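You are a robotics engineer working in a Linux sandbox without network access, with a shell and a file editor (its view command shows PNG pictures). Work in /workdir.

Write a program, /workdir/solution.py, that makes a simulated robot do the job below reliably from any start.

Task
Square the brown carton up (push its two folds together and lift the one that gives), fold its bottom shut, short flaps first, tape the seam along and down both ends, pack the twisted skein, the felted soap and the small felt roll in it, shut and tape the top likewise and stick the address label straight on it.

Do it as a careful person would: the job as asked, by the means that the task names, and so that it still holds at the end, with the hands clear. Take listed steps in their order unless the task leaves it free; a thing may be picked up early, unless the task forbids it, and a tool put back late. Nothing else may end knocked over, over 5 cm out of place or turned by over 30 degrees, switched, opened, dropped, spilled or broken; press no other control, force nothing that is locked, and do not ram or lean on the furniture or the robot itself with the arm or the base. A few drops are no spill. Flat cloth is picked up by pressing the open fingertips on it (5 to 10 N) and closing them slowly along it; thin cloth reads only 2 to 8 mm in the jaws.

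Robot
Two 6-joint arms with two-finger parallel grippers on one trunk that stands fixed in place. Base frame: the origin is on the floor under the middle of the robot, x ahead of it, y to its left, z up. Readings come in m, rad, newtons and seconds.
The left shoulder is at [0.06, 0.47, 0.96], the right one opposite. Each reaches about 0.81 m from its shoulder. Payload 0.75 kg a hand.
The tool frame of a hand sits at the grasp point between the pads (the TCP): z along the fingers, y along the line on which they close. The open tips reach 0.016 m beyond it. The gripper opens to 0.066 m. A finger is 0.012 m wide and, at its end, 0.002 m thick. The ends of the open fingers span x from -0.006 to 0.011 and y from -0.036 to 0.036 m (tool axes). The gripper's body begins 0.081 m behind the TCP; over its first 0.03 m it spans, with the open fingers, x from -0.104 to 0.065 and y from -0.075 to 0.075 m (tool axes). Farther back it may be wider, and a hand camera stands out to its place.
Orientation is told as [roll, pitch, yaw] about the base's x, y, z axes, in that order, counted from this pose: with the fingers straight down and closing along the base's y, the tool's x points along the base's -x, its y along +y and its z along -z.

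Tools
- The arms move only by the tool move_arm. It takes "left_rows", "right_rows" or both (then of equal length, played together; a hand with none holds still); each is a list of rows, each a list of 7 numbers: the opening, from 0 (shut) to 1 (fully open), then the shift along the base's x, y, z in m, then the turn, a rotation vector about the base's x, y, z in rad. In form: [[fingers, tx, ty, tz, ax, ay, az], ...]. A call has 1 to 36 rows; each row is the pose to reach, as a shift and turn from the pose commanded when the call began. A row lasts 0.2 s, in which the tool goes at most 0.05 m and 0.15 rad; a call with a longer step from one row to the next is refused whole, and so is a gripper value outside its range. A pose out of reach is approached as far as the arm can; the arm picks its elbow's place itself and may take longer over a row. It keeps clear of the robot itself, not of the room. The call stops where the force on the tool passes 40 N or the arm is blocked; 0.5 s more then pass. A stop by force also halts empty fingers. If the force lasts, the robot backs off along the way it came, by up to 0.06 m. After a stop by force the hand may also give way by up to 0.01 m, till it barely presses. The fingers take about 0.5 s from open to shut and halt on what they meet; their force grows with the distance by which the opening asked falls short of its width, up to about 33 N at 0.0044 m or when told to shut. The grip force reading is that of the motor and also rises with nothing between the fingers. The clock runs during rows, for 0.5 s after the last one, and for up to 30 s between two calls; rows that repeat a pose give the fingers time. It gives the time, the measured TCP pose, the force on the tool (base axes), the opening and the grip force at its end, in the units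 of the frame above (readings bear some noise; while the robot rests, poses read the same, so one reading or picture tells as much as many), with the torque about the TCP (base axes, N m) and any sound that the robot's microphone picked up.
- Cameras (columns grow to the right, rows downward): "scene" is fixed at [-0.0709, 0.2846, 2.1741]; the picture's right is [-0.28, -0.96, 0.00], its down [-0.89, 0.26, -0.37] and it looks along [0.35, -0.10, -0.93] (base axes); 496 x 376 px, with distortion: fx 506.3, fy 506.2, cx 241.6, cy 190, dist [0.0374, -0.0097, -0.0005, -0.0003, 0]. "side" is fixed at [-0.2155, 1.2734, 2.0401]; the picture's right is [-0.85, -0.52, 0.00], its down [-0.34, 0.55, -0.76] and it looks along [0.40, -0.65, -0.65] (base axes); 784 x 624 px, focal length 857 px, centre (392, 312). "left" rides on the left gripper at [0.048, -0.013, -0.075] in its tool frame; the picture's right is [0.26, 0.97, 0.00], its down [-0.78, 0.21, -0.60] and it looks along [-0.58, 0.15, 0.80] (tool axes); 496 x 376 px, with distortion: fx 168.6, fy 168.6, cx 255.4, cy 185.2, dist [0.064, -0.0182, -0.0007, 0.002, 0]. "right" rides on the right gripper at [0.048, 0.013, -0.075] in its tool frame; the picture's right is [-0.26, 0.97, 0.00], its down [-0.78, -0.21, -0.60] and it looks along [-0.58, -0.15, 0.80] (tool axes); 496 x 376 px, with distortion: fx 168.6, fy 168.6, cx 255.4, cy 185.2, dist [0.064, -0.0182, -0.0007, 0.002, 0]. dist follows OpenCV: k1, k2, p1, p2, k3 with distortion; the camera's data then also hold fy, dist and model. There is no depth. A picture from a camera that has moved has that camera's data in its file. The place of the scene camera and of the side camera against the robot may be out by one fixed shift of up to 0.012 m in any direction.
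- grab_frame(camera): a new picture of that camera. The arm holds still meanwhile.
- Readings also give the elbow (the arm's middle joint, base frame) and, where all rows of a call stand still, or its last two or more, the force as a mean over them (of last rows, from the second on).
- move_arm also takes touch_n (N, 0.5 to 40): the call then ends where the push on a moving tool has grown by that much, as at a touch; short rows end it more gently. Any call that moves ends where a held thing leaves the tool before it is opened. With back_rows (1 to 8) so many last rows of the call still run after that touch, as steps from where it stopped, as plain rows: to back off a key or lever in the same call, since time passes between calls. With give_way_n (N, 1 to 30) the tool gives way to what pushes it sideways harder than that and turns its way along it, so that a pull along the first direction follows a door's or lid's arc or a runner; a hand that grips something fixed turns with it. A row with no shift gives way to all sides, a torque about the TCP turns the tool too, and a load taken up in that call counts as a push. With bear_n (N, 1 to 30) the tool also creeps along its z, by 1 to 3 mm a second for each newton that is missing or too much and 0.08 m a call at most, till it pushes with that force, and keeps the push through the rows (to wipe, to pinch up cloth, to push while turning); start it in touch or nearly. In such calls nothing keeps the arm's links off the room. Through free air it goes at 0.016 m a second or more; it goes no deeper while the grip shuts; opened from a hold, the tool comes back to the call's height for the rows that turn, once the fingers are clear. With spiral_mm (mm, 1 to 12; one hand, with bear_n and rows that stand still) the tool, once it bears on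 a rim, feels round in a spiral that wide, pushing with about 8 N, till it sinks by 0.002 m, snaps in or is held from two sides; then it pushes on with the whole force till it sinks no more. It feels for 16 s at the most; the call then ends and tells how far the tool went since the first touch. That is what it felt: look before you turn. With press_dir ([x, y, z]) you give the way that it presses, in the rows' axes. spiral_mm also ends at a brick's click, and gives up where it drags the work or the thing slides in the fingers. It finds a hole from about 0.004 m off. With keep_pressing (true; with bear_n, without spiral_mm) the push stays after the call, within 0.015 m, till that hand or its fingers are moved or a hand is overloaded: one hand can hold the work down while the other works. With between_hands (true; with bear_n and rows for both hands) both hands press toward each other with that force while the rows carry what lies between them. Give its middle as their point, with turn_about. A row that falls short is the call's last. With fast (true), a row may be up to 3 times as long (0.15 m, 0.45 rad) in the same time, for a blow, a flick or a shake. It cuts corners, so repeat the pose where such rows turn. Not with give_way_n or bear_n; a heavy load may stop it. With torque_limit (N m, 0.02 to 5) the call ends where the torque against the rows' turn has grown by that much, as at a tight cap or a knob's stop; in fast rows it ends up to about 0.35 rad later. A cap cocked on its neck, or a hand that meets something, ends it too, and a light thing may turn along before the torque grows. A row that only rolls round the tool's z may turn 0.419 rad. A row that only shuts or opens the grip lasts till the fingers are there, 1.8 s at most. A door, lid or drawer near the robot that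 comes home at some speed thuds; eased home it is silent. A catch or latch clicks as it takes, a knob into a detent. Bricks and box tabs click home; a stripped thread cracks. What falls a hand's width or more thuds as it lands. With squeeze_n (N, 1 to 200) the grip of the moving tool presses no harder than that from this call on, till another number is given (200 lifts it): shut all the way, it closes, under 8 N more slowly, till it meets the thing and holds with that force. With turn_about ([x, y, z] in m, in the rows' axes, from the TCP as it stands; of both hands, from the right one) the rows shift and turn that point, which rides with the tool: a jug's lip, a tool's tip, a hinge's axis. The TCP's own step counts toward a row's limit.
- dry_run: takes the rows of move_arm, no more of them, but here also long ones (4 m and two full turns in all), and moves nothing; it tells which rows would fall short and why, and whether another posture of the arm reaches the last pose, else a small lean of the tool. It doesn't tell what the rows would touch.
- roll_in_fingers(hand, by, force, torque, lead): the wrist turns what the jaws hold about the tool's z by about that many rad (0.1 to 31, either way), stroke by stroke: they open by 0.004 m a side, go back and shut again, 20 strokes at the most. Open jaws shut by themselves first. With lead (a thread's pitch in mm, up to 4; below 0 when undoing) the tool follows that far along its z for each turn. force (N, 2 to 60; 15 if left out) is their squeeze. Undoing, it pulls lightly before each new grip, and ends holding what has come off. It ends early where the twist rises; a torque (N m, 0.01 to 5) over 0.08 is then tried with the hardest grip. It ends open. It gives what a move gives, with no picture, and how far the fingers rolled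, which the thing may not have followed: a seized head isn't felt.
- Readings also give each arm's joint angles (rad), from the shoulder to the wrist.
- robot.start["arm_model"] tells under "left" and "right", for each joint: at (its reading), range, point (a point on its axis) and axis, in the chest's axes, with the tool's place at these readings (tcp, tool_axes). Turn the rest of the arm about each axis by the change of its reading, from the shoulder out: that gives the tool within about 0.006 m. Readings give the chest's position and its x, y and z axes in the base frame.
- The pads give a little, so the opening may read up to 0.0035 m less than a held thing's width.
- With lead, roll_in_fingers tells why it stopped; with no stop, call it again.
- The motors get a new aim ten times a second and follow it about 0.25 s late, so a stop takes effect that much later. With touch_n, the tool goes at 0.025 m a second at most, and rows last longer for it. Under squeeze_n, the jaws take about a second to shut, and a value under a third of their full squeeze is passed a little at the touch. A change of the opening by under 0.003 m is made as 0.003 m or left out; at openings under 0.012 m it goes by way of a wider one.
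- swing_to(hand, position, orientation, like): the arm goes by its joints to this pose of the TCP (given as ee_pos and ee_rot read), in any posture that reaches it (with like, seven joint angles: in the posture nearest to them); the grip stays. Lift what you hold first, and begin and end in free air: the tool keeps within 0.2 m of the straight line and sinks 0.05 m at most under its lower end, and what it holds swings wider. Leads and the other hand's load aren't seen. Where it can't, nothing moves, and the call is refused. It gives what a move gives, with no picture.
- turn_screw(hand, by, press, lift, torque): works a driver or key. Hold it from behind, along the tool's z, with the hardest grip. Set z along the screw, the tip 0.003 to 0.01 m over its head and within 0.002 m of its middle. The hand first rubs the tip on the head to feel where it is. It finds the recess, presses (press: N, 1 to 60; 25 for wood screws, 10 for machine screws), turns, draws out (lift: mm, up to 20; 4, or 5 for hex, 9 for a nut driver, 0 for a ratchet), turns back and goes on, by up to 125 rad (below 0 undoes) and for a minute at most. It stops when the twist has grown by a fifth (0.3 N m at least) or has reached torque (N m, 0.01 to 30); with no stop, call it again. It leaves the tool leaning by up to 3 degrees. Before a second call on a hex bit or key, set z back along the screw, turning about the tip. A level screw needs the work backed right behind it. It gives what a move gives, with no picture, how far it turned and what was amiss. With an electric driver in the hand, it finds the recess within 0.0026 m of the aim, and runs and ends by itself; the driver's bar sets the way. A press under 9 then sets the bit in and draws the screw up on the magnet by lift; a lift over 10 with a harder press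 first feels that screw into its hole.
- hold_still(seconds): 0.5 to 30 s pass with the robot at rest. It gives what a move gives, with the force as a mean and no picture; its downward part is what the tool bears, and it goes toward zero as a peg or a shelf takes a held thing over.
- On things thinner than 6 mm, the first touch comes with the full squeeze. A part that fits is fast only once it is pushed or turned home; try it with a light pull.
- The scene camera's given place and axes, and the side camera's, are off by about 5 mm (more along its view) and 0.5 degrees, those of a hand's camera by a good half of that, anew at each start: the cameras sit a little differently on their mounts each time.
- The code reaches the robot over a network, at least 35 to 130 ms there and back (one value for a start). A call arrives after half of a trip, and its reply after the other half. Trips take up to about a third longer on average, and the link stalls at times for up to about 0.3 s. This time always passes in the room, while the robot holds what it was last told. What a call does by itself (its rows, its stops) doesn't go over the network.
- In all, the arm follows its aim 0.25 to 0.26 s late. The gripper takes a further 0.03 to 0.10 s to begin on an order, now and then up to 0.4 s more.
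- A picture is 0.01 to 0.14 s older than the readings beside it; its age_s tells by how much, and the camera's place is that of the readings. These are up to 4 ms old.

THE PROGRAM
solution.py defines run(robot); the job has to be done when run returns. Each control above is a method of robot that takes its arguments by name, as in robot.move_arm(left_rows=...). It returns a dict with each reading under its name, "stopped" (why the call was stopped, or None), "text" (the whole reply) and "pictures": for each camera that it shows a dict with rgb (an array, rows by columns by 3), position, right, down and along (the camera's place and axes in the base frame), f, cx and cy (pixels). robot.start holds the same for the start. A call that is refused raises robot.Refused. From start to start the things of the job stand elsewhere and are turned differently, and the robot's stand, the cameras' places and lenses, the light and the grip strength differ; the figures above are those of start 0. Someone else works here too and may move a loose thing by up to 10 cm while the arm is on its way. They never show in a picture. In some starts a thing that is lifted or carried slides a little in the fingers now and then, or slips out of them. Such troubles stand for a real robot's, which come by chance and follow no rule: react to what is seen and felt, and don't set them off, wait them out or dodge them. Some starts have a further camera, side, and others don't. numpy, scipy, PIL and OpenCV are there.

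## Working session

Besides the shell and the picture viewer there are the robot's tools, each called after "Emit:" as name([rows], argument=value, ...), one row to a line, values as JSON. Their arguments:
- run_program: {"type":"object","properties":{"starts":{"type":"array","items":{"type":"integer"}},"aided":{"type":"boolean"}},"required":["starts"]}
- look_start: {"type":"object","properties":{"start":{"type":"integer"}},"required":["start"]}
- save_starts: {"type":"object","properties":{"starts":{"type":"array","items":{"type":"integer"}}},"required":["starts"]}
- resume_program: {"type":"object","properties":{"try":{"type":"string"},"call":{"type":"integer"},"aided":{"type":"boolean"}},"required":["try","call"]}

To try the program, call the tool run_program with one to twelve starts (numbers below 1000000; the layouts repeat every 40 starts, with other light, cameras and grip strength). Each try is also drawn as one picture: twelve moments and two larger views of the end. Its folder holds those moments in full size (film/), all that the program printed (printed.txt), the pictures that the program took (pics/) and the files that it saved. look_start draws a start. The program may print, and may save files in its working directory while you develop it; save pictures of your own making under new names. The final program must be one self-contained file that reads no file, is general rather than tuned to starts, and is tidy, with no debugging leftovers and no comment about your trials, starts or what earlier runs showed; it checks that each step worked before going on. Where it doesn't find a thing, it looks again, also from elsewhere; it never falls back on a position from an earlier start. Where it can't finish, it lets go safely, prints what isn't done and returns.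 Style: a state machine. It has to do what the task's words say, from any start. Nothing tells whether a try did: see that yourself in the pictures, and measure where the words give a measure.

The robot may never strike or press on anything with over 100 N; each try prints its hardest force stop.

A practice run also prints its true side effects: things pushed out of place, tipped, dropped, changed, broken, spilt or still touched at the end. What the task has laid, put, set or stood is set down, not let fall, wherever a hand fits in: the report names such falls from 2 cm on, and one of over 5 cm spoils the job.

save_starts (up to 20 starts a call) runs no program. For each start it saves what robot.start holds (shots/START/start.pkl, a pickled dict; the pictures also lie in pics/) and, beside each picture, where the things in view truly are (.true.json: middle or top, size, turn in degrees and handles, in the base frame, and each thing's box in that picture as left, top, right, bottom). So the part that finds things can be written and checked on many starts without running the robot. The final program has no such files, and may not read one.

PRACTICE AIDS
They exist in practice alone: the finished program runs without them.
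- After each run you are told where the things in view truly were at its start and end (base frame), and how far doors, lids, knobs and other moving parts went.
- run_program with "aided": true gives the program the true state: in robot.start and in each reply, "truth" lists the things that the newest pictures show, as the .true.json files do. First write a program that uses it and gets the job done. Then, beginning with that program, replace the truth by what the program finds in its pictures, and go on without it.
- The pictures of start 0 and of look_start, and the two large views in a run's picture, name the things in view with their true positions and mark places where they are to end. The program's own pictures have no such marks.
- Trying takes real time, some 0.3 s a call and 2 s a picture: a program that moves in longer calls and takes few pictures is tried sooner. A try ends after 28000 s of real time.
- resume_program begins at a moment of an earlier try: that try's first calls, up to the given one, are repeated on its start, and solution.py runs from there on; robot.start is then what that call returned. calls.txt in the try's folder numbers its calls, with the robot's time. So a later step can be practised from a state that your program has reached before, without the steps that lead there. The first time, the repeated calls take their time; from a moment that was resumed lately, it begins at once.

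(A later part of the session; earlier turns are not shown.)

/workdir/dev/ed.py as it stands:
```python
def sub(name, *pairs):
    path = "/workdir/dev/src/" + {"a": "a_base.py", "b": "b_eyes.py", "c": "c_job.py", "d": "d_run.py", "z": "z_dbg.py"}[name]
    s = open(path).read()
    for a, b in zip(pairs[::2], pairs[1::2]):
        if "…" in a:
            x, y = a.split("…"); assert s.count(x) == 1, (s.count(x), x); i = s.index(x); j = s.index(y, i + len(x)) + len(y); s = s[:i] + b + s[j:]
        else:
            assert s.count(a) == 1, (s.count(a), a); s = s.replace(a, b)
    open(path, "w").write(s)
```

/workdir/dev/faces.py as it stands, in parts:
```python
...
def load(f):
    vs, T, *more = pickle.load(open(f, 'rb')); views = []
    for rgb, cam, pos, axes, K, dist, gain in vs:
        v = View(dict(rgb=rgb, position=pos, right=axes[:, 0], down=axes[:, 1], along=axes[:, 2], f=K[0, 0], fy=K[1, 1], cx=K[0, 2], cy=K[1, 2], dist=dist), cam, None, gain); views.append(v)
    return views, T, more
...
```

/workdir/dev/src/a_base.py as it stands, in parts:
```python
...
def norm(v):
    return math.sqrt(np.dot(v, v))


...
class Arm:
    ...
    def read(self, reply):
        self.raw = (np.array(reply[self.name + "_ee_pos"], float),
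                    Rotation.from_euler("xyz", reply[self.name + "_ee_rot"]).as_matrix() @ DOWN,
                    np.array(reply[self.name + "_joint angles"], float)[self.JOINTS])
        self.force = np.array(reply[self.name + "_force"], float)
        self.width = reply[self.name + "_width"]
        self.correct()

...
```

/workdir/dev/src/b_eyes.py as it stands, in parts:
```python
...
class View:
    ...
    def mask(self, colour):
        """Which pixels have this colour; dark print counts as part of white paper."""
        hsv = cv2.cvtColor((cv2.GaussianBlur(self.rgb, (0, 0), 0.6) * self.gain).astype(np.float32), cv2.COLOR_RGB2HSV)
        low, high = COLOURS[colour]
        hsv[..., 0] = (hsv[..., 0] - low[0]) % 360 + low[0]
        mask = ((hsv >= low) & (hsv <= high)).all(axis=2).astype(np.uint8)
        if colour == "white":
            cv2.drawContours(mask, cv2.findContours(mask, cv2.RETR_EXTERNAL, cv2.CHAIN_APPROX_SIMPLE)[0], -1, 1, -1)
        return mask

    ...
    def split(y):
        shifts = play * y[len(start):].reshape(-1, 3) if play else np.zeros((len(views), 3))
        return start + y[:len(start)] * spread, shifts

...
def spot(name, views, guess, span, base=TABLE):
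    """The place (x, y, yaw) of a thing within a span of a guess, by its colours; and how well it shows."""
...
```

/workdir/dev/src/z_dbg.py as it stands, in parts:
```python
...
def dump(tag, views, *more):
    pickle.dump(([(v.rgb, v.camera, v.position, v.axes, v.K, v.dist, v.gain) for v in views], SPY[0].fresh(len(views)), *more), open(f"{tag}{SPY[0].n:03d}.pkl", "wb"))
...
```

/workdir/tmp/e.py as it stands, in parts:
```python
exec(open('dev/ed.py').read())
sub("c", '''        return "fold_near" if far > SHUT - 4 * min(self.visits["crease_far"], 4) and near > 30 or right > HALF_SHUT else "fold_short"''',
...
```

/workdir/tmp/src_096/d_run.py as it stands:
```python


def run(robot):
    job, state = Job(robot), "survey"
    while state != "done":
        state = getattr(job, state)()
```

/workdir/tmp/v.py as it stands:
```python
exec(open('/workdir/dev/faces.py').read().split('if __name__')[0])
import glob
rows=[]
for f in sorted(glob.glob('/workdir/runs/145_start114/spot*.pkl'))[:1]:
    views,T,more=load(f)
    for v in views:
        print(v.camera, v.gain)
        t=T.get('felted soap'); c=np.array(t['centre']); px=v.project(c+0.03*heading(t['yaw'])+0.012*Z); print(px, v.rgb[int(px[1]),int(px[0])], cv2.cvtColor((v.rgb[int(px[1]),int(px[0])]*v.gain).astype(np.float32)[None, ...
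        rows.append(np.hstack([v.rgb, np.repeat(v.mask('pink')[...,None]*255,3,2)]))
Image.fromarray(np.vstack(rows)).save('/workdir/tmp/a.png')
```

```bash
cd /workdir && sed -n 800,1080p dev/src/c_job.py; cat dev/src/d_run.py
```

```text
        self.go({R: way}, step=0.012)

    def steady(self):
        """Press the shut carton down with the left hand, beside the seam."""
        inward = self.carton.crease(LEFT)[2]

        def press(roll):
            point, axes = self.carton.top - 0.047 * inward + 0.015 * heading(self.carton.yaw), lean(azimuth(inward), 45, roll)
            return [tip_at(point + 0.05 * Z - 0.02 * inward, axes, 0, NONE), tip_at(point + 0.012 * Z, axes), tip_at(point, axes, 0, -12 * Z)]

        way = press(*self.hands.enter(self.L, [(0.0, roll) for roll in (90, -90)], press))
        self.go({self.L: way[1]}, free=True)
        self.go({self.L: way[2]}, step=0.006)

    def tape(self):
        """Roll tape up the far wall, along the seam and down the near wall, and tear it off over the blade.

        The left hand holds the flaps down till the tape does, and then steps aside.
        """
        L, R, left = self.L, self.R, heading(self.carton.yaw + 90)
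        self.hands.enter(R, [(0.0,)], lambda: self.taping(self.seat), ["carton", "hand"])
        laid = self.start_tape()
        if laid and L.grip:
            self.go({L: [(L.p + 0.04 * Z, None, None, NONE), (L.p + 0.05 * Z + 0.1 * left,)]}, step=0.02)
            self.steady()
        laid = laid and self.roll_tape(ALONG_THE_TOP[1:]) >= 4 and self.end_tape()
        self.tear_tape()
        if not laid and self.visits["tape"] % 2:
            return "right_gun"
        self.go({L: [(L.p + 0.03 * Z, None, None, NONE), (L.p + 0.06 * Z + 0.08 * left, None, 1)]}, step=0.02)
        return "put_gun"

    def put_gun(self):
        self.seat_gun()
        self.put_back(self.R)
        return "check_tape"

    def check_tape(self):
        """Look at the seam and at both end walls; where tape is missing, another strip is laid."""
        carton = self.carton
        self.watch(self.L, self.R, flaps=[LEFT, RIGHT])
        self.hands.travel({arm: self.lookout(arm, carton.top - 0.04 * Z, bearing, 33, 0.26) for arm, bearing in ((self.L, 125), (self.R, 62))})
        shown = carton.tape_shown(self.eyes.look_all())
        if (shown[np.isfinite(shown)] < 0.22).any():
            return "shove" if self.astray else "fold_left"
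        self.taped.add(carton.pose)
        self.visits.clear()
        carton.flaps[:] = 90
        return self.next_step()

    # ------------------------------------------------------------ turning the carton over

    def heave(self, after, along, heights, options):
        """Take the carton between both hands and move it into another pose. Options: dislike, spin and slant of a hand."""
        carton = self.carton

        def way(arm, spin, slant):
            inward = heading(carton.yaw - 90 * arm.side)
            axes = rot(heading(carton.yaw + 90), -spin) @ lean(azimuth(inward), 90 - slant)
            p = tip_at(carton.middle + along * heading(carton.yaw) - 0.0735 * inward + 0.009 * Z, axes)[0]
            poses = self.swing(p, axes, after, heights, -1)
            pushes = [10 * heading(yaw - 90 * arm.side) for yaw in np.linspace(carton.yaw, after.yaw, len(poses))]
            end, last, out = poses[-1][0] + (after.lift - 0.003 - heights[-1]) * Z, poses[-1][1], -unit(pushes[-1])
            return ([(p - 0.05 * inward + 0.05 * Z, axes, 0.7, NONE), (p - 0.025 * inward, axes), (p - 0.003 * inward, axes), (p, axes, 0.7, pushes[0])]
                    + [(*pose, None, push) for pose, push in zip(poses, pushes)]
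                    + [(end, last), (end, last, None, NONE), (end + 0.03 * out, last), (end + 0.05 * out + 0.07 * Z, last)])

        ways = {}
        for arm in (self.L, self.R):
            ways[arm] = way(arm, *self.hands.enter(arm, options, lambda *chosen: way(arm, *chosen), ["carton", "hand"]))
        self.confirm()
        self.go({arm: poses[1] for arm, poses in ways.items()}, free=True)
        self.expect(after)
        for part, step in ((slice(2, 4), 0.01), (slice(4, -4), 0.02), (slice(-4, -1), 0.008), (slice(-1, None), 0.03)):
            self.go({arm: poses[part] for arm, poses in ways.items()}, step=step)
        return self.inspect()

    def shove(self):
        """Bring a carton whose flaps give no hold any more back to where it is taped."""
        after = self.carton.at(self.taping_berth())
        return self.heave(after, -0.01, [after.lift + 0.012] * 4, [(0.02 * slant, 0, slant) for slant in (10, 20, 30, 40, 55)])

    def tip_over(self):
        """Turn the carton onto its far end."""
        options = [(0.03 * abs(slant - 7) + 0.002 * abs(spin - 15), spin, slant) for spin in (-45, -15, 15, 45) for slant in (7, 12, 17)]
        return self.heave(Carton("on end", *self.berth(0, 0.05)), -0.05, (0.138, 0.162, 0.176, 0.179, 0.171, 0.153, 0.125), options)

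    def set_upright(self):
        """Take the left flap and stand the carton on its taped bottom."""
        goals = {yaw: Carton("upright", *self.berth(yaw, self.packing_y)) for yaw in (-20, -10, 0, 10)}

        def onward(p, R, yaw):
            return self.swing(p, R, goals[yaw], (0.109, 0.135, 0.145, 0.142, 0.13, 0.112, 0.088, 0.052))

        options = [(0.01 * abs(tilt - 40) + 0.01 * abs(yaw + 20), 0.015, -tilt, roll, yaw)
                   for tilt in (20, 30, 40) for roll in (0, 180) for yaw in goals]
        way, yaw = self.pinch(self.L, LEFT, options, onward)
        self.set_down(self.L, way, goals[yaw])
        self.let_go(self.L)
        return self.inspect()

    # ------------------------------------------------------------ packing

    def both_sides(self, way_for):
        """Lead each hand along its way for the long flap on its side, both at once, so that their pushes cancel."""
        ways, options = {}, [(0.01 * abs(tilt - 15), tilt, roll) for tilt in (5, 15, 25, 35, 45) for roll in (0, 180)]
        for arm, flap in ((self.L, LEFT), (self.R, RIGHT)):
            ways[arm] = way_for(flap, *self.hands.enter(arm, options, lambda *chosen: way_for(flap, *chosen), ["carton", "hand"]))
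        self.confirm()
        self.go({arm: way[1] for arm, way in ways.items()}, free=True)
        self.go({arm: way[2:-1] for arm, way in ways.items()}, step=0.01)
        self.go({arm: way[-1] for arm, way in ways.items()})

    def spread(self):
        """Bend both long flaps outward, so that a hand fits between them, or else a short flap."""
        carton, limit = self.carton, -80 if self.to_pack else -20

        def bend(flap, tilt, roll):
            inward = carton.crease(flap)[2]
            axes = rot(np.cross(inward, Z), 20) @ lean(carton.yaw, tilt, roll)
            finger = 0.033 * axes[:, 1] * np.sign(axes[:, 1] @ inward)
            arc = [tip_at(carton.on_flap(flap, angle, 0.046, -0.002) - finger, axes, 1, 6 * (sin(angle) * Z - cos(angle) * inward))
                   for angle in np.linspace(carton.flaps[flap], limit, 7)]
            return ([(arc[0][0] + 0.02 * inward + z * Z, axes, 1, NONE) for z in (0.07, 0)] + arc
                    + [(arc[1][0] + 0.008 * inward + z * Z, axes, 1, NONE) for z in (0.005, 0.07)])

        self.both_sides(bend)
        carton.flaps[[LEFT, RIGHT]] = limit / 2
        return self.inspect()

    def look_inside(self):
        """Note which things lie in the carton."""
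        carton = self.carton
        self.hands.travel({self.L: tip_at(carton.middle + 0.15 * Z - 0.01 * heading(carton.yaw), lean(carton.yaw - 10, 14, 180), 1)})
        view = self.eyes.look(self.L)
        floor = level(carton.middle, TABLE + 0.035) + np.array([rot(Z, carton.yaw) @ vec(x, y, 0) for x in np.linspace(-0.1, 0.1, 41)
                                                                for y in np.linspace(-0.065, 0.065, 27)])
        self.packed |= {name for name in ITEMS if (view.shows(PARTS[name][0][0], floor) > 0).sum() > 15}

    def grasp(self, name):
        """Shut the left hand on a thing to pack; tells whether it holds it."""
        L, (length, width, _) = self.L, SIZES[name]

        def take(turned, tilt):
            place, grip = self.places[name], min(1.0, (width + 0.022) / JAWS)
            return [tip_at(level(place, TABLE + z), lean(place[2] + turned, tilt), grip, NONE) for z in (0.11, 0.05, 0.007)]

        way = self.reach_for(L, name, [(0.03 * abs(tilt - 4), turned, tilt) for turned in (0, 180) for tilt in (-8, 4, 14)], take)
        self.hands.settle(L, within=0.002)
        self.go({L: way[2]}, step=0.01)
        self.hands.jaws([L], 0)
        if not width - 0.014 < L.width < width + 0.005:
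            self.hands.jaws([L], 1)
            self.go({L: way[0]})
            return False
        self.taken(L, name, way)
        L.load = np.array([(k * (length / 2 - 0.015), 0, 0.004, 0.028) for k in (-1, 0, 1)])
        return True

    def pick(self):
        """Take up the next thing that is not in the carton."""
        self.look_inside()
        if not self.to_pack:
            return self.inspect()
        if not self.grasp(self.to_pack[0]):
            return "pick"
        self.go({self.L: (self.L.aim[0] + 0.173 * Z,)}, step=0.015)
        return "stow"

    def stow(self):
        """Lay the thing into the carton: two go side by side, the third in the groove between them."""
        L, carton, name = self.L, self.carton, self.L.holds
        along, aside, high = ITEMS[name]
        bed, seam = level(carton.middle) + rot(Z, carton.yaw) @ vec(along, aside, 0), heading(carton.yaw)
        shaft = [tip_at(bed + k * (0.007 + along) * -seam + z * Z, rot(seam, 410 * aside * slant) @ lean(carton.yaw, tilt))
                 for k, z, slant, tilt in ((1, 0.215, 0, 22), (1, 0.14, 0, 14), (1, 0.09, 1, 10), (0, high + 0.01, 1, 2), (0, high, 1, 2))]
        self.hands.travel({L: shaft[0]})
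        self.confirm()
        self.go({L: shaft[1:3]}, step=0.02, free=True)
        self.go({L: shaft[3:]}, step=0.012)
        self.hands.lower(L, high - 0.015)
        self.hands.jaws([L], min(1.0, (SIZES[name][1] + 0.009) / JAWS))
        self.go({L: [(L.aim[0] + 0.035 * Z,)] + shaft[2::-1]}, step=0.015)
        return "pick"

    def gather(self):
        """Bend both long flaps in, so that they spring back upright."""
        carton = self.carton

        def bend(flap, tilt, roll):
            inward = carton.crease(flap)[2]
            axes = rot(np.cross(inward, Z), 24) @ lean(carton.yaw, tilt, roll)
            arc = [tip_at(carton.on_flap(flap, angle, 0.048, 0.004) + min(0.0, 0.03 * sin(angle)) * inward, axes, 0, 4 * inward)
                   for angle in np.linspace(carton.flaps[flap], -8 - 0.55 * carton.flaps[flap], 7)]
            return ([(arc[0][0] - 0.015 * inward + z * Z, axes, 0, NONE) for z in (0.07, 0)] + arc
                    + [(arc[-1][0] - 0.05 * inward, axes, 0, NONE), (arc[-1][0] - 0.06 * inward + 0.07 * Z, axes)])

        self.both_sides(bend)
        carton.flaps[[LEFT, RIGHT]] = AJAR
        return self.inspect()

    # ------------------------------------------------------------ labelling

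    def laying(self, toward, axes):
        """The way that sets the hanging end of the label on the carton and lowers the rest after it."""
        end = self.carton.top + 0.052 * heading(toward) - 0.024 * heading(self.carton.yaw + 90)
        return [tip_at(end - 0.092 * cos(angle) * heading(toward) + (0.095 * sin(angle) + up) * Z, rot(Z, toward) @ axes)
                for angle, up in ((45, 0.035), (45, 0), (30, 0), (15, 0), (4, 0))]

    def label_on_top(self):
        """The place of the label on the carton, if it lies there."""
        views = [self.eyes.look(arm) for arm in (self.L, self.R) if not arm.holds] + [self.eyes.look()]
        place, score = spot("label", views, self.carton.top, 0.06, self.carton.top[2] - PARTS["label"][0][1])
        return place if score > 0.5 and not self.R.holds else None

    def take_label(self):
        """Pinch the label's free edge and peel it off the dispenser."""
        R = self.R
        if R.holds:
            return "stick_label"

        def peel(skew, roll, turned):
            place, axes, bite = self.places["label"], lean(0, 55, roll) @ rot(Y, skew), self.label_bite + ramp(abs(skew), 30, 60, 0, 0.005)
            edge, back = level(place, TABLE + 0.079) - bite * heading(place[2]), -rot(Z, place[2]) @ unit(level(axes[:, 2], 0) + 0.3 * X)
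            way = [tip_at(edge + far * back + up * Z, rot(Z, place[2]) @ axes, 0.7) for far, up in ((0.06, 0.05), (0.04, 0), (0, 0), (0.01, 0.09))]
            return way + self.laying(self.carton.yaw + turned, axes)

        options = [(0.0003 * skew ** 2, skew, roll, turned) for skew in range(-60, 61, 15) for roll in (90, -90) for turned in (0, 180)]
        way = self.reach_for(R, "label", options, peel)
        self.hands.settle(R)
        off, share = label_offset(self.eyes.look(R), self.places["label"])
        self.go({R: (way[2][0] + off * (share > 0.45),)}, step=0.008)
        self.hands.settle(R, within=0.002)
        self.hands.jaws([R], 0)
        R.holds, R.load, self.label_grip = "label", np.array([(0, 0, 0.075, 0.05)]), rot(Z, -self.places["label"][2]) @ R.R
        caught = R.width > 0.0025
        if not caught:
            self.go({R: way[3][:2]}, step=0.008)
            if R.width > 0.00015 or not self.lies_before(R, "label"):
                return "stick_label"
        self.label_bite += 0.005 if caught else -0.004
        self.let_go(R)
        return "take_label"

    def reach_top(self, points):
        """Travel with the left hand to above the carton; gives the way of its fingertips down onto each point and up again."""
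        def dabs(tilt, roll):
            return [tip_at(point + z * Z, lean(self.carton.yaw - 90, tilt, roll), 0.6, push * Z)
                    for point in points for z, push in ((0.025, 0), (0, -6), (0.025, 0))]

        return dabs(*self.hands.enter(self.L, [(0.02 * tilt, tilt, roll) for tilt in (15, 25, 35, 45) for roll in (0, 180)], dabs))

    def stick_label(self):
        """Lay the label along the seam, and hold it down while the right fingers slide off it."""
        L, R, carton = self.L, self.R, self.carton
        toward, = self.hands.enter(R, [(0.0, carton.yaw + turned) for turned in (0, 180)], lambda toward: self.laying(toward, self.label_grip))
        ahead, left = heading(toward), heading(carton.yaw + 90)
        self.hands.settle(R)
        self.confirm()
        self.go({R: self.laying(toward, self.label_grip)[1:]}, step=0.006)
        way = self.reach_top([carton.top + 0.022 * ahead - 0.014 * left])
        self.go({L: way[1]}, step=0.005)
        self.hands.jaws([R], 0.15)
        self.go({R: (R.aim[0] - 0.04 * ahead,)}, step=0.004)
        self.go({R: (R.aim[0] - 0.02 * ahead - 0.08 * left + 0.05 * Z,), L: way[2]})
        return self.inspect()

    def press_label(self):
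        """Press the label on all over, and see that it lies straight."""
        L, place = self.L, self.label_on_top()
        if place is not None:
            points = [level(place, self.carton.top[2]) + rot(Z, place[2]) @ vec(x, y, 0)
                      for x, y in ((-0.025, 0.02), (-0.025, -0.02), (0.025, -0.02), (0.025, 0.02))]
            self.go({L: self.reach_top(points)}, step=0.008)
        self.watch(L, self.R)
        place = self.label_on_top()
        if place is None:
            return "take_label"
        self.labelled = abs(wrap(place[2] - self.carton.yaw, 180)) < 8
        return "done" if self.labelled else "give_up"


def run(robot):
    job, state = Job(robot), "survey"
    while state != "done":
        state = job.step(state)
```

```bash
cd /workdir && cat dev/src/z_dbg.py | cut -c1-220; cat dev/faces.py | head -40; ls runs | tail -40 | tr '\n' ' '; du -sh runs
```

```text
# ---------------------------------------------------------------- development aids
import pickle, time, os, glob, traceback, json
np.set_printoptions(precision=3, suppress=True, linewidth=200)
CFG = json.load(open("/workdir/tmp/cfg.json"))
LOG = open("log.txt", "w")
def log(*a):
    print(*a, file=LOG, flush=True)
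SAID = collections.Counter()
def say(*a):
    kind = str(a[0]).split()[0]; SAID[kind] += 1
    if SAID[kind] <= CFG.get("lines", 3) or kind == "File": print(*a)
    log(*a)
class Spy:
    Refused = Exception
    def __init__(self, robot):
        self.robot, self.start, self.n, self.truth, self.last, self.Refused = robot, robot.start, 0, {}, robot.start, robot.Refused
    def move_arm(self, **k):
        self.n += 1; self.last = self.robot.move_arm(**k); r = self.last["stopped"]
        with open("forces.txt", "a") as f: print(self.n, *(v for s in ("left", "right") for key in ("_joint angles", "_force", "_wrist_torque") for v in self.last[s + key]), file=f)
        if r and "limit" in r: log("  TEXT", self.last["text"][:400].replace("\n", " | "))
        if r: (log if "as much as was asked" in r or "left the tool" in r and not (JOB[0].R.holds or "left hand" in r) else say)(f"  STOP {self.n}", r[8:90])
        for line in self.last["text"].split("\n"):
            if "out of reach" in line: log("  FAR", line[:10], line[58:260])
        return self.last
    def swing_to(self, **k):
        self.n += 1; self.last = self.robot.swing_to(**k); log(f" [{self.n} flip {k['hand']}]", self.last["stopped"]); return self.last
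    def grab_frame(self, **k):
        self.n += 1; r = self.robot.grab_frame(**k)
        self.truth.update({t["name"]: {**t, "n": self.n} for t in r.get("truth", [])}); return r
    def __getstate__(self):
        return {k: v for k, v in self.__dict__.items() if k in ("n", "truth")}
    def fresh(self, age=3):
        return {k: t for k, t in self.truth.items() if t["n"] > self.n - age}
_row = Arm.row
def row(self, p, R, gain):
    miss = self.ik(p, R)[1]
    if miss > 0.002:
        self.missed = max(getattr(self, "missed", 0), miss)
    return _row(self, p, R, gain)
Arm.row = row
_go = Hands.go
SHORTS = {"left bottom flap": "lb", "right bottom flap": "rb", "front bottom flap": "fb", "back bottom flap": "bb", "left top flap": "lt", "right top flap": "rt", "front top flap": "ft", "back top flap": "bt", "left wall
def peek(hands, cams=None):
    spy = hands.robot; cams = cams or CFG.get("cams", ["scene"]); n0 = spy.n
    for c in cams: spy.grab_frame(camera=c)
    T = spy.fresh(len(cams)); c = T.get("brown carton"); spy.n = n0
    for t in T.values(): t["n"] = n0 - 10
    A = {SHORTS[k[13:]]: round(t["now"], 1) for k, t in T.items() if k[13:] in SHORTS}
    out = " ".join(f"{k}{v}" for k, v in sorted(A.items()) if v) + (f" c {c['centre']} {c['yaw']:.0f} t{c.get('tilt')}" if c else "")
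    for name in CFG.get("things", []):
        t = T.get(NAMES[name]); out += f" {name} {t['centre']} {t['yaw']:.0f} t{t.get('tilt')}" if t else ""
    t, job = T.get("teal tape gun"), JOB[0]
    if t and c and hands.R.holds == "gun" and job.seat:
        G = hands.R.R @ job.seat[1]; a, b = unit(G @ vec(-0.093, -0.018, 0)), unit(np.subtract(t["handles"][0], t["centre"]))
        G = turn(np.cross(a, b)) @ G; r = t["centre"] + G @ ROLLER; mid, yaw = true_middle(T, job.carton); e = heading(yaw)
        out += f" ROLLER {(1000 * vec((r - mid) @ e, (r - mid) @ heading(yaw + 90), r[2] - job.carton.top[2])).round()} psi {wrap(math.degrees(math.atan2(G[2, 0], -G[:, 0] @ e)) + 180) - 180:.0f} err {((hands.R.p + hands
    log("      ", out); return T
JOB = [None]
def true_middle(T, carton):
    c, e = np.array(T["brown carton"]["centre"]), heading(T["brown carton"]["yaw"])
    n = np.cross(Z, e); n *= np.sign(n @ (carton.middle - c))
    return c + 0.072 * n, carton.yaw + wrap(T["brown carton"]["yaw"] - carton.yaw, 180)
def go(self, ways, *a, **k):
    import sys
    f = sys._getframe(1); where = f"{f.f_code.co_name}:{f.f_lineno}"
    if f.f_code.co_name in CFG.get("peek", []):
        ways = {x: [w] if isinstance(w, tuple) else list(w) for x, w in ways.items()}; n = max(map(len, ways.values())); m = CFG.get("every", 1)
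        for i in range(0, n, m):
            go1(self, {x: w[min(i, len(w) - 1):i + m] for x, w in ways.items()}, where, *a, **{**k, "free": k.get("free") and i + m >= n}); peek(self)
    else:
        go1(self, ways, where, *a, **k)
def go1(self, ways, where, *a, **k):
    n = len(self.heard)
    r = None
    try:
        _go(self, ways, *a, **k)
    except Stopped as ex:
        r = ex
    log(f" [{self.robot.n} {self.robot.last['time_s']:.0f}s {where}]", *(f"{x.name[0]} {x.tip} e{((x.p - x.aim[0]) * 1000).round().astype(int)} r{np.degrees(norm(rotvec(x.R @ x.aim[1].T))):.0f} F{x.force.round().astype(i
    for x in ways:
        if getattr(x, "missed", 0):
            (say if x.missed > 0.008 else log)(f"  REACH {where} {x.name} short {x.missed:.3f} to {x.aim[0]} q {x.aim_q.round(2)}"); x.missed = 0.0
        if norm(x.q - x.aim_q) > 0.5:
            say(f"  OFF {self.robot.n} {where} {x.name} q {x.q.round(2)} aim {x.aim_q.round(2)}")
    if self.heard[n:]:
        log("   heard", self.heard[n:][:200])
    if r:
        log("  ^ raised in", where); raise r
Hands.go = go
_choose = Hands.choose
def choose(self, arm, *a, **k):
    r = _choose(self, arm, *a, **k); (say if r[2] > 3.5 else log)(f"  choose {arm.name}", [round(float(v), 3) for v in r[0]], r[1].round(1), f"{r[2]:.2f}"); return r
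Hands.choose = choose
SPY = [None]
def dump(tag, views, *more):
    pickle.dump(([(v.rgb, v.camera, v.position, v.axes, v.K, v.dist, v.gain) for v in views], SPY[0].fresh(len(views)), *more), open(f"{tag}{SPY[0].n:03d}.pkl", "wb"))
def carton_error(c, numbers, T):
    k = Carton(c.pose, 0, 0, 0); k.numbers = numbers; out = []
    for f in range(4):
        m = k.crease(f)[0]
        t = min((t for n, t in T.items() if n.endswith("flap")), key=lambda t: norm(m - t["pivot"]), default=None)
        out.append("?" if not t or norm(m - t["pivot"]) > 0.045 else f"{'{:.0f},{:.0f},{:.0f}'.format(*((m - t['pivot']) * 1000))}@{numbers[4 + f]:.0f}/{t['now']:.0f}")
    return " ".join(out)
_fit = Carton.fit
def fit(self, views, span, doubt=()):
    t0 = time.process_time(); numbers, share = _fit(self, views, span, doubt)
    if self.pose == "lying": dump("fit", views, self.pose, self.numbers.copy(), span, doubt, numbers)
    log(f"  fit {SPY[0].n} {self.pose} {numbers[0]:.3f} {numbers[1]:.3f} {numbers[2]:.0f} sh{numbers[3]:.0f} q{share:.2f}", carton_error(self, numbers, SPY[0].fresh()), f"{time.process_time() - t0:.0f}s")
    return numbers, share
Carton.fit = fit
_find_carton = find_carton
def find_carton(cartons, views, flaps, widest):
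    numbers, share, c = _find_carton(cartons, views, flaps, widest); e = carton_error(c, numbers, SPY[0].fresh())
    dump("fit", views, c.pose, c.numbers.copy(), widest, flaps, numbers)
    bad = share < 0.72 or SPY[0].truth and ("?" in e or any(max(map(abs, v[:3])) > 14 or abs(v[3] - v[4]) > 14 and min(v[3:]) < 82 for v in (list(map(float, re.split("[,@/]", w))) for w in e.split())))
    (say if CFG.get("fits") or bad else log)(f"  FIT {SPY[0].n} {c.pose[:3]} {numbers[0]:.3f} {numbers[1]:.3f} {numbers[2]:.0f} sh{numbers[3]:.0f} q{share:.2f}", e if SPY[0].truth else numbers[4:].round())
    return numbers, share, c
_find_flat = find_flat
def find_flat(views, *a):
    p, share = _find_flat(views, *a); t = SPY[0].fresh(len(views)).get("brown carton")
    log("  flat", p, f"{share:.2f}", t and (t["centre"], t["yaw"])); return p, share
NAMES = dict(skein='twisted skein', roll='small felt roll', soap='felted soap', gun='teal tape gun', label='address label')
_spot = spot
_tape_shown = Carton.tape_shown
def tape_shown(self, views):
    import sys
    if sys._getframe(1).f_code.co_name == "fit": return _tape_shown(self, views)
    r = _tape_shown(self, views); dump("tape", views, self.pose, self.numbers); (log if r.min() > 0.25 else say)("  tape", r.round(2)); return r
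Carton.tape_shown = tape_shown
_init = Trouble.__init__
def init(self, *a):
    _init(self, *a); log("  TROUBLE", *a)
Trouble.__init__ = init
_watch = Job.watch
def watch(self, *a, **k):
    _watch(self, *a, **k); c = self.carton
    if len(a) < 2: log("  tips", *(((x.tip - c.top) @ rot(Z, c.yaw) * 1000).round() for x in (self.L, self.R) if x not in a))
Job.watch = watch
def spot(name, views, *a, **k):
    p, score = _spot(name, views, *a, **k); t = SPY[0].fresh(len(views) * 2).get(NAMES[name])
    if len(views) < 5: dump("spot", views, name, a, p)
    log("  spot", name, p, f"{score:.2f}", t and f"err {((p[:2] - t['centre'][:2]) * 1000).round()} {wrap(p[2] - t['yaw'] - 90 * (name == 'label'), 180):.0f}"); return p, score
_label_offset = label_offset
def label_offset(view, place):
    off, share = _label_offset(view, place); dump("lab", [view], place); log(f"  label off {(off * 1000).round()} q{share:.2f}"); return off, share
_held = find_held_gun
def find_held_gun(view, p, R):
    seat, share = _held(view, p, R); (share < 0.7) and dump("held", [view], p, R, seat)
    log(f"  held {np.degrees(np.arcsin(seat[1][2, 0])):.0f}/{np.degrees(np.arctan2(seat[1][1, 0], seat[1][0, 0])):.0f} roller {(seat[0] + seat[1] @ ROLLER)} q{share:.2f}"); return seat, share
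def key(r):
    return np.r_[r["left_ee_pos"], r["right_ee_pos"], r["left_ee_rot"], r["right_ee_rot"], r["time_s"] * 0.002]
def run(robot):
    spy = SPY[0] = Spy(robot); job, state = Job(spy), "survey"; JOB[0] = job
    if robot.start["time_s"] > 1:
        f = min(sorted(glob.glob("/workdir/runs/*/state*.key"), reverse=True), key=lambda f: round(norm(np.loadtxt(f) - key(robot.start)), 3))
        state, old = unpack(open(f[:-3] + "pkl", "rb").read()); print("resumed", f[14:], state, f"{norm(np.loadtxt(f) - key(robot.start)):.3f}")
        if norm(np.loadtxt(f) - key(robot.start)) > 0.05: return
        state = CFG.get("as", {}).get(state, state)
        spy.n, spy.truth = old.hands.robot.n, old.hands.robot.truth; old.hands.robot = spy
        for k, v in old.homes.items():
            if not isinstance(v, tuple): old.homes[k] = v, [w[:2] for w in (old.R if k == "gun" else old.L).way_back]
        if "taped" not in old.__dict__: old.taped = set(CFG.get("taped", []))
        old.label_bite = CFG.get("bite", 0.03); old.go = old.hands.go; old.hands.heard = ''; job.__dict__.update(old.__dict__)
    trail, seen = [], {}
    try:
        while state != "done":
            open(f"state{spy.n:03d}.pkl", "wb").write(pack((state, job))); np.savetxt(f"state{spy.n:03d}.key", key(spy.last))
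            log("==", state, spy.n); trail.append(f"{state.replace('fold_', '')}@{spy.n}"); seen[state] = seen.get(state, 0) + 1
            if not hasattr(job, state) or seen[state] > CFG.get('max', 5) or state == CFG.get("stop") and seen[state] >= CFG.get("nth", 1) and len(trail) > 1:
                break
            state = job.step(state)
    except Exception:
        say("".join(traceback.format_exc().splitlines(True)[-4:]))
    print(" ".join(trail), "->", state)
import io
CLASSES = dict(Job=Job, Hands=Hands, Arm=Arm, Eyes=Eyes, Carton=Carton, Spy=Spy)
def pack(x):
    class P(pickle.Pickler):
        def persistent_id(self, o):
            return o.__name__ if isinstance(o, type) and o in CLASSES.values() else None
    go_, x[1].go = x[1].go, None
    b = io.BytesIO(); P(b).dump(x); x[1].go = go_; return b.getvalue()
def unpack(b):
    class U(pickle.Unpickler):
        def persistent_load(self, i):
            return CLASSES[i]
    return U(io.BytesIO(b)).load()
_roll_tape = Job.roll_tape
def roll_tape(self, *st):
    n = _roll_tape(self, *st); log(f" rips{n} at {(self.roller_at * 1000).round().astype(int)}"); return n
Job.roll_tape = roll_tape
"""usage: faces.py dump.pkl ... : rectified far wall, top, near wall per view"""
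exec(open('/workdir/dev/off.py').read())
def load(f):
    vs, T, *more = pickle.load(open(f, 'rb')); views = []
    for rgb, cam, pos, axes, K, dist, gain in vs:
        v = View(dict(rgb=rgb, position=pos, right=axes[:, 0], down=axes[:, 1], along=axes[:, 2], f=K[0, 0], fy=K[1, 1], cx=K[0, 2], cy=K[1, 2], dist=dist), cam, None, gain); views.append(v)
    return views, T, more
def unfolded(c, v):
    s = np.arange(-0.21, 0.21, 0.001); y = np.arange(-0.08, 0.08, 0.001)
    P = np.stack(np.broadcast_arrays(np.clip(s, -0.109, 0.109)[None], -y[:, None], -np.maximum(np.abs(s) - 0.109, 0)[None]), -1) @ rot(Z, c.yaw).T + c.top
    px = v.project(P).astype(np.float32); im = cv2.remap(v.rgb, px[..., 0], px[..., 1], cv2.INTER_LINEAR)
    loc = (v.position - c.top) @ rot(Z, c.yaw)
    if loc[0] < 0.115: im[:, s > 0.109] = 0
    if loc[0] > -0.115: im[:, s < -0.109] = 0
    for t in (-0.159, -0.139, 0.139, 0.159): im[:6, np.abs(s - t) < 0.0006] = 255
    return im
if __name__ == "__main__":
    rows = []
    for f in sys.argv[1:]:
        views, T, more = load(f); c = Carton(more[0], 0, 0, 0); c.numbers = more[-1]
        rows.append(np.hstack([unfolded(c, v) for v in views]))
    Image.fromarray(np.vstack(rows)).save('/workdir/tmp/a.png')
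138_start93 139_start82 140_start79 140_start80 140_start84 140_start85 140_start86 140_start87 140_start88 140_start93 141_start79 142_start80 143_start79 143_start84 143_start89 143_start90 143_start91 143_start92 144_start100 144_start101 144_start102 144_start103 144_start94 144_start95 144_start96 144_start97 144_start98 144_start99 145_start102 145_start104 145_start105 145_start106 145_start107 145_start108 145_start109 145_start110 145_start111 145_start112 145_start113 145_start114 15G	runs
```

```bash
cd /workdir && df -h . | tail -1 && cat dev/off.py && ls shots | tr '\n' ' ' && cat > tmp/g.py <<'E'
exec(open('/workdir/dev/faces.py').read().split('if __name__')[0])
import glob
seen={}
for d in sorted(glob.glob('/workdir/runs/1[2-4]*_start*')):
    fs=sorted(glob.glob(d+'/fit*.pkl'))
    if not fs: continue
    vs,T,*more=pickle.load(open(fs[-1],'rb'))
    seen[int(d.split('start')[1])]={v[1]:np.array(v[6])*np.ones(3) for v in vs}
for cam in ('left','right','scene'):
    G=np.array([seen[s][cam] for s in seen if cam in seen[s]]); S=[s for s in seen if cam in seen[s]]
    m=G.mean(axis=1); o=np.argsort(m)
    print(cam,len(G),[(S[i],G[i].round(2).tolist()) for i in list(o[:5])+list(o[-3:])])
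E
python3 tmp/g.py
```

```text
/dev/vda        252G   17G   65G  21% /
import sys, pickle, time, glob
sys.path.insert(0, '/workdir/dev')
exec(open('/workdir/dev/src/a_base.py').read()); exec(open('/workdir/dev/src/b_eyes.py').read())
import lay
from PIL import Image
np.set_printoptions(precision=1, suppress=True, linewidth=200)
class Fake:
    def __init__(self, start): self.start = start
def survey(s):
    start, log = pickle.load(open(f'/workdir/runs/060_start{s}/survey.pkl', 'rb'))
    h = Hands(Fake(start)); e = Eyes(h); views = []
    for cam, r in log:
        a = {'left': h.L, 'right': h.R}.get(cam)
        if a:
            a.read(start); p0, R0, _ = a.raw; c0 = start['pictures'][cam]; c = r['pictures'][cam]
            A = lambda c: np.column_stack([c[k] for k in ("right", "down", "along")])
            R = Rotation.from_matrix(A(c) @ A(c0).T @ R0).as_matrix(); p = c['position'] - R @ R0.T @ (c0['position'] - p0)
            a.raw = p, R, max(a.postures(p, R)[0], key=lambda q: q[4])
        views.append(View(r['pictures'][cam], cam, {'left': h.L, 'right': h.R}.get(cam)))
    truth = {t['name']: t for _, r in log for t in r['truth']}
    return h, e, views, {**lay.things(s), **truth}
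def calibrated(s):
    h, e, views, T = survey(s)
    h.L.offset, h.L.shift, h.R.offset, h.R.shift, e.mounts = pickle.load(open(f'/workdir/tmp/cal{s}.pkl', 'rb'))
    for v in views: v.place(e.mounts[v.camera])
    e.balance(views, (*T['brown carton']['centre'][:2], T['brown carton']['yaw']))
    return h, e, views, T
0 1 10 11 12 13 14 15 16 17 18 19 2 20 21 22 23 24 25 26 27 28 29 3 30 31 32 33 34 35 36 37 38 39 4 5 6 7 8 9 left 60 [(114, [0.67, 0.66, 0.66]), (96, [0.76, 0.77, 0.79]), (110, [0.78, 0.77, 0.8]), (84, [0.77, 0.79, 0.89]), (30, [0.85, 0.81, 0.8]), (86, [1.15, 1.16, 1.22]), (41, [0.78, 1.17, 1.68]), (56, [1.27, 1.28, 1.41])]
right 60 [(80, [0.74, 0.71, 0.73]), (40, [0.79, 0.75, 0.76]), (108, [0.8, 0.8, 0.83]), (84, [0.82, 0.8, 0.83]), (42, [0.85, 0.82, 0.8]), (105, [1.2, 1.18, 1.21]), (97, [1.14, 1.17, 1.29]), (99, [1.16, 1.17, 1.29])]
scene 60 [(15, [0.67, 0.71, 0.8]), (93, [0.78, 0.79, 0.82]), (42, [0.86, 0.8, 0.76]), (35, [0.8, 0.82, 0.84]), (43, [0.83, 0.81, 0.82]), (86, [1.14, 1.19, 1.29]), (25, [1.23, 1.21, 1.24]), (34, [1.28, 1.26, 1.24])]
```

```bash
cd /workdir && cat > tmp/spots.py <<'E'
exec(open('/workdir/dev/faces.py').read().split('if __name__')[0])
NAMES = dict(skein='twisted skein', roll='small felt roll', soap='felted soap', gun='teal tape gun', label='address label')
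out={}
for d in sys.argv[2:]:
    for f in sorted(glob.glob(f'/workdir/runs/{d}/spot*.pkl')):
        views,T,(name,a,p0)=load(f)
        if name not in ('soap','label'): continue
        p,s=spot(name,views,*a); t=T.get(NAMES[name])
        out[f[14:]]=(name,len(views),round(float(s),2),t and int(norm(p[:2]-t['centre'][:2])*1000))
pickle.dump(out,open(sys.argv[1],'wb'))
E
R="145_start114 145_start110 144_start96 143_start84 142_start80 145_start108 140_start93 144_start99"
python3 tmp/spots.py tmp/s0.pkl $R
python3 - <<'E'
exec(open('dev/ed.py').read())
sub("b",'''        """Which pixels have this colour; dark print counts as part of white paper."""
        hsv = cv2.cvtColor((cv2.GaussianBlur(self.rgb, (0, 0), 0.6) * self.gain).astype(np.float32), cv2.COLOR_RGB2HSV)
''','''        """Which pixels have this colour; overexposed channels count as brighter, and dark print as part of white paper."""
        raw = cv2.GaussianBlur(self.rgb, (0, 0), 0.6)
        rgb = (raw * self.gain).astype(np.float32)
        brighter = rgb.max(axis=2, keepdims=True) if colour == "white" else 1.25 * rgb
        hsv = cv2.cvtColor(np.where(raw > 247, brighter, rgb), cv2.COLOR_RGB2HSV)
''')
E
python3 tmp/spots.py tmp/s1.pkl $R
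python3 - <<'E'
import pickle
a,b=(pickle.load(open(f'/workdir/tmp/s{i}.pkl','rb')) for i in (0,1))
for k in a:
    if abs(a[k][2]-b[k][2])>0.02 or a[k][3]!=b[k][3] or (a[k][0]=='soap' and b[k][2]<0.6): print(k,a[k],b[k][2:])
print(len(a))
E
python3 tmp/v.py >/dev/null
```

```text
145_start114/spot137.pkl ('soap', 2, 0.26, 6) (0.91, 1)
145_start114/spot140.pkl ('soap', 4, 0.49, 5) (0.81, 2)
145_start114/spot143.pkl ('soap', 2, 0.16, 7) (0.83, 2)
145_start114/spot146.pkl ('soap', 4, 0.45, 6) (0.79, 2)
145_start114/spot149.pkl ('soap', 4, 0.59, 6) (0.79, 4)
145_start114/spot152.pkl ('soap', 2, 0.32, 4) (0.86, 3)
145_start114/spot155.pkl ('soap', 4, 0.53, 4) (0.79, 3)
145_start114/spot158.pkl ('soap', 2, 0.36, 3) (0.88, 2)
145_start114/spot161.pkl ('soap', 4, 0.51, 5) (0.79, 3)
145_start114/spot164.pkl ('soap', 2, 0.17, 8) (0.85, 2)
145_start114/spot167.pkl ('soap', 4, 0.43, 6) (0.79, 2)
145_start114/spot170.pkl ('soap', 4, 0.57, 6) (0.82, 3)
145_start114/spot183.pkl ('soap', 2, 0.38, 6) (0.94, 2)
145_start114/spot186.pkl ('soap', 4, 0.51, 5) (0.84, 2)
145_start114/spot189.pkl ('soap', 2, 0.17, 51) (0.85, 2)
145_start114/spot192.pkl ('soap', 4, 0.46, 5) (0.79, 2)
145_start114/spot195.pkl ('soap', 2, 0.23, 5) (0.84, 2)
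145_start114/spot198.pkl ('soap', 4, 0.44, 6) (0.79, 2)
145_start114/spot201.pkl ('soap', 4, 0.61, 6) (0.82, 3)
145_start114/spot204.pkl ('soap', 2, 0.26, 5) (0.85, 2)
145_start114/spot207.pkl ('soap', 4, 0.45, 6) (0.79, 3)
145_start114/spot210.pkl ('soap', 4, 0.58, 7) (0.81, 3)
145_start114/spot213.pkl ('soap', 2, 0.14, 12) (0.83, 2)
145_start114/spot216.pkl ('soap', 4, 0.4, 7) (0.79, 2)
145_start114/spot219.pkl ('soap', 4, 0.6, 7) (0.82, 3)
145_start114/spot232.pkl ('soap', 2, 0.13, 116) (0.72, 4)
145_start114/spot235.pkl ('soap', 4, 0.42, 6) (0.75, 2)
145_start114/spot238.pkl ('soap', 4, 0.62, 6) (0.82, 3)
145_start114/spot241.pkl ('soap', 2, 0.15, 53) (0.82, 3)
145_start114/spot244.pkl ('soap', 4, 0.39, 7) (0.78, 3)
145_start114/spot247.pkl ('soap', 4, 0.54, 7) (0.78, 4)
145_start114/spot250.pkl ('soap', 2, 0.33, 3) (0.88, 2)
145_start114/spot253.pkl ('soap', 4, 0.49, 5) (0.79, 3)
145_start114/spot256.pkl ('soap', 2, 0.22, 5) (0.85, 2)
145_start114/spot259.pkl ('soap', 4, 0.46, 5) (0.79, 2)
145_start114/spot262.pkl ('soap', 2, 0.43, 3) (0.87, 2)
145_start114/spot265.pkl ('soap', 4, 0.55, 4) (0.78, 2)
145_start114/spot509.pkl ('soap', 2, 0.23, 7) (0.93, 1)
145_start114/spot512.pkl ('soap', 4, 0.48, 5) (0.83, 2)
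145_start114/spot515.pkl ('soap', 2, 0.16, 7) (0.83, 2)
145_start114/spot518.pkl ('soap', 4, 0.45, 6) (0.78, 2)
145_start114/spot521.pkl ('soap', 2, 0.37, 3) (0.86, 3)
145_start114/spot524.pkl ('soap', 4, 0.49, 5) (0.79, 3)
145_start114/spot527.pkl ('soap', 2, 0.17, 8) (0.84, 2)
145_start114/spot530.pkl ('soap', 4, 0.42, 7) (0.8, 3)
145_start114/spot533.pkl ('soap', 4, 0.56, 7) (0.81, 4)
145_start114/spot536.pkl ('soap', 2, 0.16, 8) (0.85, 3)
145_start114/spot539.pkl ('soap', 4, 0.42, 7) (0.8, 3)
145_start114/spot542.pkl ('soap', 4, 0.59, 7) (0.83, 3)
145_start114/spot557.pkl ('soap', 2, 0.34, 5) (0.94, 1)
145_start114/spot560.pkl ('soap', 4, 0.51, 5) (0.84, 2)
145_start114/spot563.pkl ('soap', 2, 0.19, 7) (0.84, 2)
145_start114/spot566.pkl ('soap', 4, 0.42, 7) (0.8, 2)
145_start114/spot569.pkl ('soap', 4, 0.57, 7) (0.83, 4)
145_start114/spot572.pkl ('soap', 2, 0.47, 2) (0.87, 2)
145_start110/spot279.pkl ('soap', 2, 0.88, 5) (0.94, 6)
145_start110/spot281.pkl ('soap', 1, 0.92, 7) (0.95, 8)
144_start96/spot034.pkl ('soap', 2, 0.83, 6) (0.94, 7)
144_start96/spot036.pkl ('soap', 1, 0.86, 6) (0.93, 7)
144_start96/spot292.pkl ('soap', 2, 0.89, 5) (0.94, 5)
144_start96/spot294.pkl ('soap', 1, 0.87, 5) (0.96, 5)
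143_start84/spot298.pkl ('soap', 2, 0.88, 1) (0.94, 1)
143_start84/spot300.pkl ('soap', 1, 0.88, 1) (0.96, 2)
145_start108/spot271.pkl ('soap', 1, 0.92, 6) (0.96, 6)
140_start93/spot281.pkl ('soap', 2, 0.88, 1) (0.93, 1)
144_start99/spot294.pkl ('soap', 2, 0.94, 3) (0.96, 3)
144_start99/spot296.pkl ('soap', 1, 0.93, 3) (0.97, 3)
106
```

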